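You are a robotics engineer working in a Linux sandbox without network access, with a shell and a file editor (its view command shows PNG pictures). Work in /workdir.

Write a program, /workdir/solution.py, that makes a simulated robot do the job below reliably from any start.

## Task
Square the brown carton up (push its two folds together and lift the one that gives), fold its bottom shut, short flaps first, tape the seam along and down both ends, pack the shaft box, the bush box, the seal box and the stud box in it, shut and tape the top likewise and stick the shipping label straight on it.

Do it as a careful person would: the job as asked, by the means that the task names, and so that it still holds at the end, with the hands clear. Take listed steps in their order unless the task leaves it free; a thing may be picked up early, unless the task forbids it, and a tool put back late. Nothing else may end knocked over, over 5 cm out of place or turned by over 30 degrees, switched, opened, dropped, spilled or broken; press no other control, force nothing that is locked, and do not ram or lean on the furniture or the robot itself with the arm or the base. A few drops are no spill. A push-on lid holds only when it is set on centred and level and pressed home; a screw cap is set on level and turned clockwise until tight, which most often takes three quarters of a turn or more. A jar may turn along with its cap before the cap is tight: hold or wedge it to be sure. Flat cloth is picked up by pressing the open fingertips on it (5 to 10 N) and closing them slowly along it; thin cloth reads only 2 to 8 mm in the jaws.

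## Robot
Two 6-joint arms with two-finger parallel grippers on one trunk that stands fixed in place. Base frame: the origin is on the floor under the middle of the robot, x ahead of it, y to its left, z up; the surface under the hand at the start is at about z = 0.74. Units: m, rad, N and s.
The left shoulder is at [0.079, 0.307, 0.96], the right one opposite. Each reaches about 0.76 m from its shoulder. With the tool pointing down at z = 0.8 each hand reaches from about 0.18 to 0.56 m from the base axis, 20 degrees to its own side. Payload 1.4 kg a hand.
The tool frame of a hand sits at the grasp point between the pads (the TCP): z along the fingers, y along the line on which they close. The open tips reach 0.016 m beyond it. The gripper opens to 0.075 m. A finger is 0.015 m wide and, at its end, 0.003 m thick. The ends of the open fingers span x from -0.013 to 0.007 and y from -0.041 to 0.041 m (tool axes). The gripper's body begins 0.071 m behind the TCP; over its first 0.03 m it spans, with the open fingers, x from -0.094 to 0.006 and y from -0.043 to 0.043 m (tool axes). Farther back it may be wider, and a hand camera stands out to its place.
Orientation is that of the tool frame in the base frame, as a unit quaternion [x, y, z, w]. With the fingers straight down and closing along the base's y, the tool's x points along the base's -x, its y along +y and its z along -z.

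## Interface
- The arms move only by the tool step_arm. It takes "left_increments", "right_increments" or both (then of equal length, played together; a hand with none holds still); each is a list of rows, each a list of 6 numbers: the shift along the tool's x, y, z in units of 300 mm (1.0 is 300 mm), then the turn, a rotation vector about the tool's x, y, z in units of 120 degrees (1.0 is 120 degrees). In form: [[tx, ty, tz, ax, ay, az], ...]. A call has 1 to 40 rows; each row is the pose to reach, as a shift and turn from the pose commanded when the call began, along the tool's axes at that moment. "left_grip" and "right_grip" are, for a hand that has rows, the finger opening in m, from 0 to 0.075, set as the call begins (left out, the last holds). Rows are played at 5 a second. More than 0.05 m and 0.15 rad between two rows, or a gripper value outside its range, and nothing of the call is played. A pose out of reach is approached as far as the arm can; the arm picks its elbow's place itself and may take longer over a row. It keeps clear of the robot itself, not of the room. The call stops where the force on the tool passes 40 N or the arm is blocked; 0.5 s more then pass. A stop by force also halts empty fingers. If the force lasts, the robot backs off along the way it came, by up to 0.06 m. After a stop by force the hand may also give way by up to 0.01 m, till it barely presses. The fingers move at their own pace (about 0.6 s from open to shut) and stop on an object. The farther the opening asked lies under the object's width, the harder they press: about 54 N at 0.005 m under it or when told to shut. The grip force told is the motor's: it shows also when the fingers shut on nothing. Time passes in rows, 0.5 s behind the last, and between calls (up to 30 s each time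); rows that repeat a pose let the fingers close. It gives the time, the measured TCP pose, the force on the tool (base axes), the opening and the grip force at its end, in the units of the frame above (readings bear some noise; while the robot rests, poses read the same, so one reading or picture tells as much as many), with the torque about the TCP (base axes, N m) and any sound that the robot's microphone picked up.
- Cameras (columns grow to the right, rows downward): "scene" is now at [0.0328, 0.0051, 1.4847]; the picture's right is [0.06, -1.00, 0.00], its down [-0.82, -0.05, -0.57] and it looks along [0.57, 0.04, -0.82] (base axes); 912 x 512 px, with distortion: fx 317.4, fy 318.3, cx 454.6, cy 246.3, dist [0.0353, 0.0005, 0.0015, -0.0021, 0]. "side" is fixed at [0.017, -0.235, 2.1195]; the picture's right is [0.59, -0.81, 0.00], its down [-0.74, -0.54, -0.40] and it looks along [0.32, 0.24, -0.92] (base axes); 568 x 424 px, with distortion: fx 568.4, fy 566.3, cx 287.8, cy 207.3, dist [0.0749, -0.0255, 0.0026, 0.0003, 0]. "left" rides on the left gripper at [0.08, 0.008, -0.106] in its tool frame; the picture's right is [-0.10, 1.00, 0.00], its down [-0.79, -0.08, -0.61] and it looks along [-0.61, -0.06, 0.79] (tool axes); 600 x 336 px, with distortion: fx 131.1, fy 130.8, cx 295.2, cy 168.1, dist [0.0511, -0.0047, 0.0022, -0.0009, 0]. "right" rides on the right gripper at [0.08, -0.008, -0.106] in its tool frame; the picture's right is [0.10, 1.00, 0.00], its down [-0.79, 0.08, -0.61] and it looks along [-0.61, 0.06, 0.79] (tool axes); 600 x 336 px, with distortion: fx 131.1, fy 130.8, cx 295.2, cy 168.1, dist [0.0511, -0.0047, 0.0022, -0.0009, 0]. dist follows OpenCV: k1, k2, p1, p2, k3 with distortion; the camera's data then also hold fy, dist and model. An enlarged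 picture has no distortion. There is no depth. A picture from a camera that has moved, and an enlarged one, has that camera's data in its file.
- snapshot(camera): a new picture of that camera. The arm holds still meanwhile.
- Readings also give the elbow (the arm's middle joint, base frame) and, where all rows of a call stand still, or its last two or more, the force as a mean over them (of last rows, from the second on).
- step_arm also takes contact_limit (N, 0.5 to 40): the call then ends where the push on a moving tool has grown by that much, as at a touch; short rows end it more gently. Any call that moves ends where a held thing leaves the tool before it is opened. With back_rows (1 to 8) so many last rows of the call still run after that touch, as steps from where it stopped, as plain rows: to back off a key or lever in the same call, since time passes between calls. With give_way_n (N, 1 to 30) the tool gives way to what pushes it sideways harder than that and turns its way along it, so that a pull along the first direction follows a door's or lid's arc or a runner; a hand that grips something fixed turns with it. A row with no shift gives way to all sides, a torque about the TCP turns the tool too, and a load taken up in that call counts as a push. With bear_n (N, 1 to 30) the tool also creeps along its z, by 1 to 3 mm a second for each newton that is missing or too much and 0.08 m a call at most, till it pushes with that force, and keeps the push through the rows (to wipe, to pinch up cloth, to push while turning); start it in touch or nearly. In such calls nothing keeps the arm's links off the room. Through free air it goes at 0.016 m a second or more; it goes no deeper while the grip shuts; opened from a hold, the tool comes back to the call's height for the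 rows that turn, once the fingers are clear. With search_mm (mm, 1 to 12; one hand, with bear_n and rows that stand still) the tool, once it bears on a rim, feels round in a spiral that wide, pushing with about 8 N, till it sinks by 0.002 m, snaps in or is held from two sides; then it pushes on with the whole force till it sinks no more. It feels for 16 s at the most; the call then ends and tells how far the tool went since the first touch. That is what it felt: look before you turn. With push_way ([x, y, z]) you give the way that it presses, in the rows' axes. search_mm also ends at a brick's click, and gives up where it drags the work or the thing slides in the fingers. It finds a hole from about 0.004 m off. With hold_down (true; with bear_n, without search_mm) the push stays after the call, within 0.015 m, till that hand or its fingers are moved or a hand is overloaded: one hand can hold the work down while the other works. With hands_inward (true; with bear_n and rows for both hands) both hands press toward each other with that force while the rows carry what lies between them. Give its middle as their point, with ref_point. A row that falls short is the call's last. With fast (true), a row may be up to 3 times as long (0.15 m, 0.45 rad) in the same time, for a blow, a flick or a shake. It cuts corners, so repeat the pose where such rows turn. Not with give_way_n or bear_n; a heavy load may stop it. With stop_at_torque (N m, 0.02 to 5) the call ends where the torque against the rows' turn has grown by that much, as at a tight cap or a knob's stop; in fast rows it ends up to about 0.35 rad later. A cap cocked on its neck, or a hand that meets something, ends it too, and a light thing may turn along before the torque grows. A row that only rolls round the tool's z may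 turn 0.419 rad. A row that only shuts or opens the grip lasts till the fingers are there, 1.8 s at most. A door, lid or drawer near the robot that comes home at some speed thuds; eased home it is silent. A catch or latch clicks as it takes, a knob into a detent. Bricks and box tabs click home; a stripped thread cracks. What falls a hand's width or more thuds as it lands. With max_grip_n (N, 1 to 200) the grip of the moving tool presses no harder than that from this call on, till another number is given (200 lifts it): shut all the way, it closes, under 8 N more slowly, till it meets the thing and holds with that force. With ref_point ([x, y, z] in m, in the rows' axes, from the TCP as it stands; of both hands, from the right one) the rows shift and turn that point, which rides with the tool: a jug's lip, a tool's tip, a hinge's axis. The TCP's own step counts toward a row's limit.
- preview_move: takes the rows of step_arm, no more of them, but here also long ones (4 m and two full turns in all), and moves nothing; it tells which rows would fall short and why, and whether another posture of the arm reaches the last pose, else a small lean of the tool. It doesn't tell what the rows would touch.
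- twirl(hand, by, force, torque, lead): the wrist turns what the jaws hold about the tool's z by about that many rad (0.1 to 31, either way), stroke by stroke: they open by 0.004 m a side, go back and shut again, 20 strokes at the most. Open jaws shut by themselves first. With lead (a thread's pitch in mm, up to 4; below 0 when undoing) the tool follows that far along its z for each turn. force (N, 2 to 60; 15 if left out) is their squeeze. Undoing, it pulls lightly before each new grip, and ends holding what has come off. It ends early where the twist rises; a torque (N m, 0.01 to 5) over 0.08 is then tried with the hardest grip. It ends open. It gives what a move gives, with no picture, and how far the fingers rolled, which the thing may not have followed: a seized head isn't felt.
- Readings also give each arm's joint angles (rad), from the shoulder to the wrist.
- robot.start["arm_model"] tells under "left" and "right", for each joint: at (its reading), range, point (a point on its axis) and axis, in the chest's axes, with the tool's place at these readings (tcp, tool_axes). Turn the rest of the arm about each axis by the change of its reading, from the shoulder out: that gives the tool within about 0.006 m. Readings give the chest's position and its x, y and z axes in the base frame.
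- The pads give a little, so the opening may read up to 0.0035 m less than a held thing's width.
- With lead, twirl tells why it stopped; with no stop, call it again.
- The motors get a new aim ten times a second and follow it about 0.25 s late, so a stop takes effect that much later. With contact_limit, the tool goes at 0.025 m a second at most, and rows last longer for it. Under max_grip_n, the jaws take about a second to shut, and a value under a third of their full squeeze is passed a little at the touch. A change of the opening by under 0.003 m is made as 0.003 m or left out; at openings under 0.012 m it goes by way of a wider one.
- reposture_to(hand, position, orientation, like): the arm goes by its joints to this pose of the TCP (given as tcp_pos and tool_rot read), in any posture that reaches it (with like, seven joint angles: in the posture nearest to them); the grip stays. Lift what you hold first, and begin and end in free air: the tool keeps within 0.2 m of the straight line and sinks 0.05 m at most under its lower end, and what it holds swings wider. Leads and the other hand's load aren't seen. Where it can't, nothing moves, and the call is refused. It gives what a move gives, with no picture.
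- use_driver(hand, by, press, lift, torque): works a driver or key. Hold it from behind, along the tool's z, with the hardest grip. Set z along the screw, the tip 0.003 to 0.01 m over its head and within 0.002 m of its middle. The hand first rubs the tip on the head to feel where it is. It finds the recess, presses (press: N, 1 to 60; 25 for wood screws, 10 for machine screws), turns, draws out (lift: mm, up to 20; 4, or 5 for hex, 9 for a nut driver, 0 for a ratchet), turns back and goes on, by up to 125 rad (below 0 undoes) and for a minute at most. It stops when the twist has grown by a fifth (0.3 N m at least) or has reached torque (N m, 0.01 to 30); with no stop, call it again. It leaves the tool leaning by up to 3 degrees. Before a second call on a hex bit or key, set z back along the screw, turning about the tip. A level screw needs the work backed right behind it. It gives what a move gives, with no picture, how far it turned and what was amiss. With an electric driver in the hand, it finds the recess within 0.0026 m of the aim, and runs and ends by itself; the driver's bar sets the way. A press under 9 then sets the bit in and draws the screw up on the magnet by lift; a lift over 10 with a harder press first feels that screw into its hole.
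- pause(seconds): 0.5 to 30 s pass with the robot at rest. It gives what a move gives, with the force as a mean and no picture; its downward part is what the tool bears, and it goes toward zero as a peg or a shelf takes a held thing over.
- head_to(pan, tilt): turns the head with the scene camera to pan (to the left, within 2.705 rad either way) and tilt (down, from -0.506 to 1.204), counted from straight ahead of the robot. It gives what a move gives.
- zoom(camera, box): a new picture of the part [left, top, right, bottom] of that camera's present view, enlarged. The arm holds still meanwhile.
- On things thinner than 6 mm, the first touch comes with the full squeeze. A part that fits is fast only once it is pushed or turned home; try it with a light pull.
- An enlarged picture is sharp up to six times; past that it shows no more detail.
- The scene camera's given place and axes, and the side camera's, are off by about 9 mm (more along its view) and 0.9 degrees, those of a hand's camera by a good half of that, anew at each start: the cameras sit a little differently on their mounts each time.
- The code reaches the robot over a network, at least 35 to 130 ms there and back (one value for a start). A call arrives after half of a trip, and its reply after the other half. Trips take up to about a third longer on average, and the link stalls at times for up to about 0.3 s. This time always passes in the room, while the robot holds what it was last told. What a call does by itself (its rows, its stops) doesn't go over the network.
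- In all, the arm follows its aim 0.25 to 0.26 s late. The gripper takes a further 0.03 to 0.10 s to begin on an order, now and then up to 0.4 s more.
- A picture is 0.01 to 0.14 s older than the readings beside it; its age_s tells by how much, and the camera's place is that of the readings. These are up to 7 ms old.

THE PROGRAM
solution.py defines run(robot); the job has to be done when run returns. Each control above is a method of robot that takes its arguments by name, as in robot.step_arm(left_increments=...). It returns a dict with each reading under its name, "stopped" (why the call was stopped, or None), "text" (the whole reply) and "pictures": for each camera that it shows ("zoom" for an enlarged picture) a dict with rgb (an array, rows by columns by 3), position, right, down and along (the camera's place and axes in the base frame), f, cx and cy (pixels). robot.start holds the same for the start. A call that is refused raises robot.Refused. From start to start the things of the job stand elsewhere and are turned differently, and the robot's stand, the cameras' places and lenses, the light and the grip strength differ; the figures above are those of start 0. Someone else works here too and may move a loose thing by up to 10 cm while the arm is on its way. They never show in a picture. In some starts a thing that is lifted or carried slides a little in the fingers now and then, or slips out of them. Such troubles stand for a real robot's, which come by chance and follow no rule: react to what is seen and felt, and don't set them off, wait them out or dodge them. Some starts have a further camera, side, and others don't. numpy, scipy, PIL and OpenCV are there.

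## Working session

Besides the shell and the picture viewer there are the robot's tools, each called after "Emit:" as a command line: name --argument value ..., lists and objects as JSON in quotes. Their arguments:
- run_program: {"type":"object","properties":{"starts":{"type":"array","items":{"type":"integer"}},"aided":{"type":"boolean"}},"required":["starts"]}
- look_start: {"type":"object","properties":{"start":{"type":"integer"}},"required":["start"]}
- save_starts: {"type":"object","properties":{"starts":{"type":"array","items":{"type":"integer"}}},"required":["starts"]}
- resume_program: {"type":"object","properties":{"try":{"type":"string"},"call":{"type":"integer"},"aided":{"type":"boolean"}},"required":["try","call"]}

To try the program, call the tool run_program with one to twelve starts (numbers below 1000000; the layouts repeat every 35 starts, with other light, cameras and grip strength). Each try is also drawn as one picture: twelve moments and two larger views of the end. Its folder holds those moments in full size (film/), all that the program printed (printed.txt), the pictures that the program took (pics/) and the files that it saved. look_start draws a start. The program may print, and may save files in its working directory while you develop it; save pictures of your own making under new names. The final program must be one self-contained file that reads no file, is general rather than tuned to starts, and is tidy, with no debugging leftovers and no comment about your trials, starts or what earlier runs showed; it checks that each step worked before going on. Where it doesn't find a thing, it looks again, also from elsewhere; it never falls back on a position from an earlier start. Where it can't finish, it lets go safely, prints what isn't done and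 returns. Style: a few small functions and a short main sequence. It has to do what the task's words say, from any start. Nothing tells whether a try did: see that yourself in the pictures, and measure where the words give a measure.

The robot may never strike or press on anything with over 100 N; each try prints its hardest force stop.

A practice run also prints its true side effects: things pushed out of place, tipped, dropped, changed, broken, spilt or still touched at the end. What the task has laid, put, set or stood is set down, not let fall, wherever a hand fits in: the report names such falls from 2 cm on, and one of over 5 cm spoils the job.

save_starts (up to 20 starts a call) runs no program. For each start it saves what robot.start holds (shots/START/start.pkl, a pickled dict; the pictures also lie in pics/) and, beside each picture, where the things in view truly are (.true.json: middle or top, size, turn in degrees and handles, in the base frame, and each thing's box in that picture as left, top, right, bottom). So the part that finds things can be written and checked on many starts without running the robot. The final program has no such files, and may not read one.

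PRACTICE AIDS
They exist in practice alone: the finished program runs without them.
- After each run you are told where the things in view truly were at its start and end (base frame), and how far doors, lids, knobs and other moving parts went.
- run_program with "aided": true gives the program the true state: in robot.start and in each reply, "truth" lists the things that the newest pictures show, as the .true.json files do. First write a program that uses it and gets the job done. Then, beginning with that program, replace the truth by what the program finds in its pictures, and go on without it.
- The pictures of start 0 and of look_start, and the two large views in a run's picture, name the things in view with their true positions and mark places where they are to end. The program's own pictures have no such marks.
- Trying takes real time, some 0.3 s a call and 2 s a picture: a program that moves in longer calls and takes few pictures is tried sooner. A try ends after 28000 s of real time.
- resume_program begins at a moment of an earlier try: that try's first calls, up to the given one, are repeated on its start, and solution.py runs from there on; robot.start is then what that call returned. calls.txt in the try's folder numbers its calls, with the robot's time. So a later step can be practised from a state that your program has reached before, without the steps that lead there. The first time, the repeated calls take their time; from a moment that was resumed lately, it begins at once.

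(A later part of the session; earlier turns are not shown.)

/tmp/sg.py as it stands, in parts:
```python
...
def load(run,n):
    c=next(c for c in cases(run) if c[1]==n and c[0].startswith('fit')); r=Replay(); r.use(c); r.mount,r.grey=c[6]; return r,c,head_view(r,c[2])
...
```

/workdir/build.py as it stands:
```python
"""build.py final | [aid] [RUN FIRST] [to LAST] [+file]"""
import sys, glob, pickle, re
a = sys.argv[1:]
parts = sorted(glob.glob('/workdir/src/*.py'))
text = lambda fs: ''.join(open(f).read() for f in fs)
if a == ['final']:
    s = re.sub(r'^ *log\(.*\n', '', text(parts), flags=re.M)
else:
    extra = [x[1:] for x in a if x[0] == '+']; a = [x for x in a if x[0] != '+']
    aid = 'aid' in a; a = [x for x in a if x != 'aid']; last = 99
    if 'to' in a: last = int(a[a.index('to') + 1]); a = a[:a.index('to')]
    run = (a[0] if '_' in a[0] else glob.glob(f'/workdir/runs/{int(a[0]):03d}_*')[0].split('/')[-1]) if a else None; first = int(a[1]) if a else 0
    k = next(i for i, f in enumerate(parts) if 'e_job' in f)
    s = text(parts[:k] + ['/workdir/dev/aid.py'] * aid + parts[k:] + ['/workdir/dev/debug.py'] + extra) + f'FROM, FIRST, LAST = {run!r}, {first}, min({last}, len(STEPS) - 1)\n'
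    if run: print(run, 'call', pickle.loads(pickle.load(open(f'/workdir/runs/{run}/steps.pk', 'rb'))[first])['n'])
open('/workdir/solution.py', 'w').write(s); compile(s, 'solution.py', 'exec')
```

```bash
cd /workdir && grep -n "log(" solution.py | grep -v "np.log" ; sed -i "s/            return log('left in the way'.*/            return/" src/e_job.py && python3 build.py final && echo after: && grep -nE "\blog\(|open\(|pickle|truth|debug|TODO|\.png|shot\(|trial|start [0-9]|run [0-9]" solution.py | grep -v "crack_open" | cut -c1-160; python3 - <<'E'
import ast, builtins, symtable
src = open('/workdir/solution.py').read(); g = {}; exec(compile(src, 'solution.py', 'exec'), g)
def walk(t):
    for s in t.get_symbols():
        if s.is_global() and s.is_referenced() and s.get_name() not in g and not hasattr(builtins, s.get_name()): print('UNDEFINED', t.get_name(), s.get_name())
    for c in t.get_children(): walk(c)
walk(symtable.symtable(src, 's', 'exec'))
t = ast.parse(src); used = {n.id for n in ast.walk(t) if isinstance(n, ast.Name) and isinstance(n.ctx, ast.Load)} | {n.attr for n in ast.walk(t) if isinstance(n, ast.Attribute)}
print('unused top', [k for k in g if k not in used and not k.startswith('__')])
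print('unused methods', [m.name for c in ast.walk(t) if isinstance(c, ast.ClassDef) for m in c.body if isinstance(m, ast.FunctionDef) and m.name not in used and not m.name.startswith('__')])
for f in ast.walk(t):
    if isinstance(f, ast.FunctionDef):
        st = {n.id for n in ast.walk(f) if isinstance(n, ast.Name) and isinstance(n.ctx, ast.Store)}; ld = {n.id for n in ast.walk(f) if isinstance(n, ast.Name) and isinstance(n.ctx, ast.Load)}
        if st - ld - {'_'}: print('unused local', f.name, st - ld - {'_'})
E
wc -l solution.py; head -20 solution.py | cut -c1-200; grep -n "^ *log(" src/*.py | cut -c1-190
```

```text
2319:            return log('left in the way', [(name, stands_clear(name, rig.places[name], zone)) for name in names])
after:
574:        light = np.log(cv2.GaussianBlur(np.float32(picture['rgb']), (0, 0), 1.1) + 2)
699:                trial = score(values + scale * move)
700:                if trial > top:
701:                    top, values = trial, values + scale * move
UNDEFINED top hand
UNDEFINED top name
UNDEFINED top a
UNDEFINED top b
UNDEFINED top c
UNDEFINED top colour
UNDEFINED top skew
UNDEFINED top yaw
UNDEFINED top C
unused top ['wrap', 'run']
unused methods []
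2602 solution.py
"""Squares a flat carton, tapes its bottom, packs four boxes, tapes its top and labels it."""
import re
from collections import namedtuple
from functools import partial

import cv2
import numpy as np
from scipy import ndimage
from scipy.optimize import least_squares
from scipy.spatial.transform import Rotation

# ---------------------------------------------------------------- geometry

X, Y, Z = np.eye(3)
TABLE = 0.74
HANDS = ('left', 'right')
SIGN = {'left': 1, 'right': -1}


class Trouble(Exception):
src/a_kin.py:278:    log('no way', start, goal, at_ends)
src/b_rig.py:131:            log('refused', refusal)
src/d_see.py:284:        log('   match', values, round(quality, 2), round(shown, 2), keep_match(self, view, values, quality, shown))
src/d_see.py:495:    log('mount', u, np.sort(abs(offsets(u) - found))[::8], keep_plate(edges, found, weights))
src/d_see.py:521:        log('leaflet', round(foot, 3), round(low, 3), round(high, 3))
src/d_see.py:522:    log('table', round(edge, 3), round(right, 3), round(left, 3))
src/d_see.py:593:    log('   roller', scores.max().round(2), ((point - guess) * 1000).round())
src/d_see.py:608:    log('taped shares', shares)
src/d_see.py:628:            log('seam shares', shape, taped_share(view, C, *ends), [light])
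src/e_job.py:20:        log('LANDED', name, aside, rig.at(hand)[2, 3] - low[2, 3])
src/e_job.py:346:    log('hover', hover[2], rig.at('right')[2, 3] - poses['right'][2, 3] - hover[2], tip_of(rig.at('left'))[2])
src/e_job.py:362:        log('crack', true_shear(rig), round(1000 * (span(rig) - before), 1))
src/e_job.py:370:        log('crack', true_shear(rig), round(1000 * (span(rig) - before), 1))
src/e_job.py:386:    log('lift', angles[-1], true_shear(rig), rig.at('right')[:3, 3] - cradle(C, angles[-1])[:3, 3], tip_of(rig.at('left')) - put(C, LEFT_FOLD), round(span(rig), 3))
src/e_job.py:432:    log('turn', number, turn_plan(rig, number, start, rig.places['station'])[0], rolls)
src/e_job.py:444:    log(' gives', gives)
src/e_job.py:447:        log(' turning', turn_report(rig, stages[-1]))
src/e_job.py:514:        log('REGRIP', hold, rig.opening('left'))
src/e_job.py:543:        log(' bend', round(angle), round(lag))
src/e_job.py:637:            log('astray', rig.astray)
src/e_job.py:790:    log('hold', tip_of(rig.at('left'))[2] - C[2, 3] - CREASE[end] - 0.0035, rig.force('left'), flaps(truth(rig)))
src/e_job.py:847:            log('roll', (along, up, tilt), push, roller_report(self.rig, self.C, self.end), 'est', (self.place() * 1000).round(), 'pull', self.pull.round(1), self.rig.heard[
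src/e_job.py:886:        log('REHOLD', seen.bends)
src/e_job.py:952:    log('NOT CUT')
src/e_job.py:960:    log('seam', rig.heard.count('rip'), rig.heard.count('snap'))
src/e_job.py:969:    log('taped', rig.heard.count('rip'), rig.heard.count('snap'), flaps(truth(rig)))
src/e_job.py:1190:            log('lowered', name, x, rig.at('left')[2, 3] - low[2, 3] + 0.009)
src/e_job.py:1293:    log('wall', wall)
src/e_job.py:1300:            log('LIP', rig.opening('right'))
src/e_job.py:1337:    log('label plan', pitch, skew, roll, P[:3, 3], yaw_of(P), slope)
src/e_job.py:1405:            log('RETRY', rig.n, trouble, shot(rig, f'retry{rig.n}'))
```

```bash
cd /workdir && grep -n "^def wrap" -A4 src/*.py | head; python3 - <<'E'
import re, glob
for f in glob.glob('/workdir/src/*.py'):
    s = open(f).read(); n = re.sub(r'def wrap\(.*\n(?:    .*\n)+\n\n', '', s)
    if n != s: open(f, 'w').write(n); print('removed wrap from', f)
E
python3 build.py final && python3 - <<'E'
import ast, glob, pickle
class Strip(ast.NodeTransformer):
    def visit_Expr(s, n): return None if isinstance(n.value, ast.Call) and getattr(n.value.func, 'id', '') == 'log' else n
dev = Strip().visit(ast.parse(''.join(open(f).read() for f in sorted(glob.glob('/workdir/src/*.py')))))
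src = open('/workdir/solution.py').read()
print('same as source without logging:', ast.dump(dev) == ast.dump(ast.parse(src)))
g = {}; exec(compile(src, 'solution.py', 'exec'), g)
class Robot:
    class Refused(Exception): pass
    start = pickle.load(open('/workdir/shots/0/start.pkl', 'rb'))
    def __getattr__(s, name):
        def refuse(**k): raise s.Refused('refused')
        return refuse
g['run'](Robot())
E
diff final_090.py solution.py; grep -n "#" solution.py | grep -v "# ----" | cut -c1-190
```

```text
src/a_kin.py:54:def wrap(degrees, period=360):
src/a_kin.py-55-    return (degrees + period / 2) % period - period / 2
src/a_kin.py-56-
src/a_kin.py-57-
src/a_kin.py-58-def put(T, points):
removed wrap from /workdir/src/a_kin.py
same as source without logging: True
Gave up: refused. Not done: looking over the table, readying the tape gun, clearing the table, squaring the carton, turning it bottom up, folding the short bottom flaps, folding the long bottom flaps, taping the bottom, standing it upright, packing the shaft box, packing the bush box, packing the seal box, packing the stud box, folding the short top flaps, folding the long top flaps, taping the top, putting the tape gun back, sticking the label on, pressing the label down.
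The hands could not be taken clear: refused.
54,57d53
< def wrap(degrees, period=360):
<     return (degrees + period / 2) % period - period / 2
< 
< 
1226c1222
<         rig.insist({hand: over})
---
>         rig.insist({hand: over}, 0.02)
1896a1893,1904
> def bend_near_flap(rig, C, end, angle):
>     """Bends the near long flap alone, with the left fingertip as a stop on the far wall."""
>     on, azimuth = partial(long_flap, C, end), long_flap_azimuth(rig, C, end)[1]
>     beside, stop = (on('left', 0, out, azimuth, -0.01) for out in (0.035, 0))
>     rig.travel('right', on('right', angle, 0.035), 0.04)
>     rig.travel('left', beside, 0)
>     rig.track({'left': stop, 'right': on('right', angle, 0.015)}, cap=3)
>     bend(rig, on, {'right': (angle - 5, 88)}, 7, 4.5, ('left', stop, 0))
>     rig.call('pause', seconds=4)
>     rig.move({'right': [on('right', a) for a in (75, 62, 50)] + [on('right', 35, 0.05)], 'left': [stop] + [beside] * 3}, 0.02)
> 
> 
1901c1909
<     for tries in range(4):
---
>     for tries in range(5):
1912c1920,1924
<             rig.retire()
---
>         elif tries == 3 and rig.flaps['far'] > 40:
>             bend_near_flap(rig, C, end, rig.flaps['near'])
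>         else:
>             break
>         rig.retire()
2303c2315
<             return log('left in the way', [(name, stands_clear(name, rig.places[name], zone)) for name in names])
---
>             return
2583c2595
<         except (Trouble, robot.Refused) as trouble:
---
>         except Exception as trouble:
491:# The carton's frame lies on the table under the middle of its walls, x across it and y along its seam.
492:LENGTH, WIDTH, DEPTH, FLAP = 0.122, 0.087, 0.0505, 0.086   # half sizes of the walls, and a flap's length
493:CREASE = {'bottom': FLAP + 2 * DEPTH, 'top': 2 * DEPTH + 0.002}   # height of the long creases with that end up
508:# The gun's frame lies under its middle as it rests on its side, x from the handle toward the roller.
547:# Colours by brightness (against the wood), red over green and green over blue (against grey), all as logarithms.
559:PLATE = np.array([0.156, 0.409, 0.89])   # the front left corner of the plate that carries the arms
1416:# For each quarter turn: the tilts (0 is bottom up), how far the bottom reaches, the grip point and the jaws' opening.
1417:# The carton may pivot on the fingertips, so it is gripped toward the side that is to come up. Number 0 only carries it.
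1658:TRAP = 47   # bent so far, a long flap stays over the short ones
1940:# The fingertips grip only while they stand within some 40 degrees of square to the card.
2063:WALL = LENGTH + 0.0145   # where the roller's middle is as it bears on an end wall
2334:# For each box: its place across and along the carton, the hand's lean, where along the box it grips and how it is turned.
```

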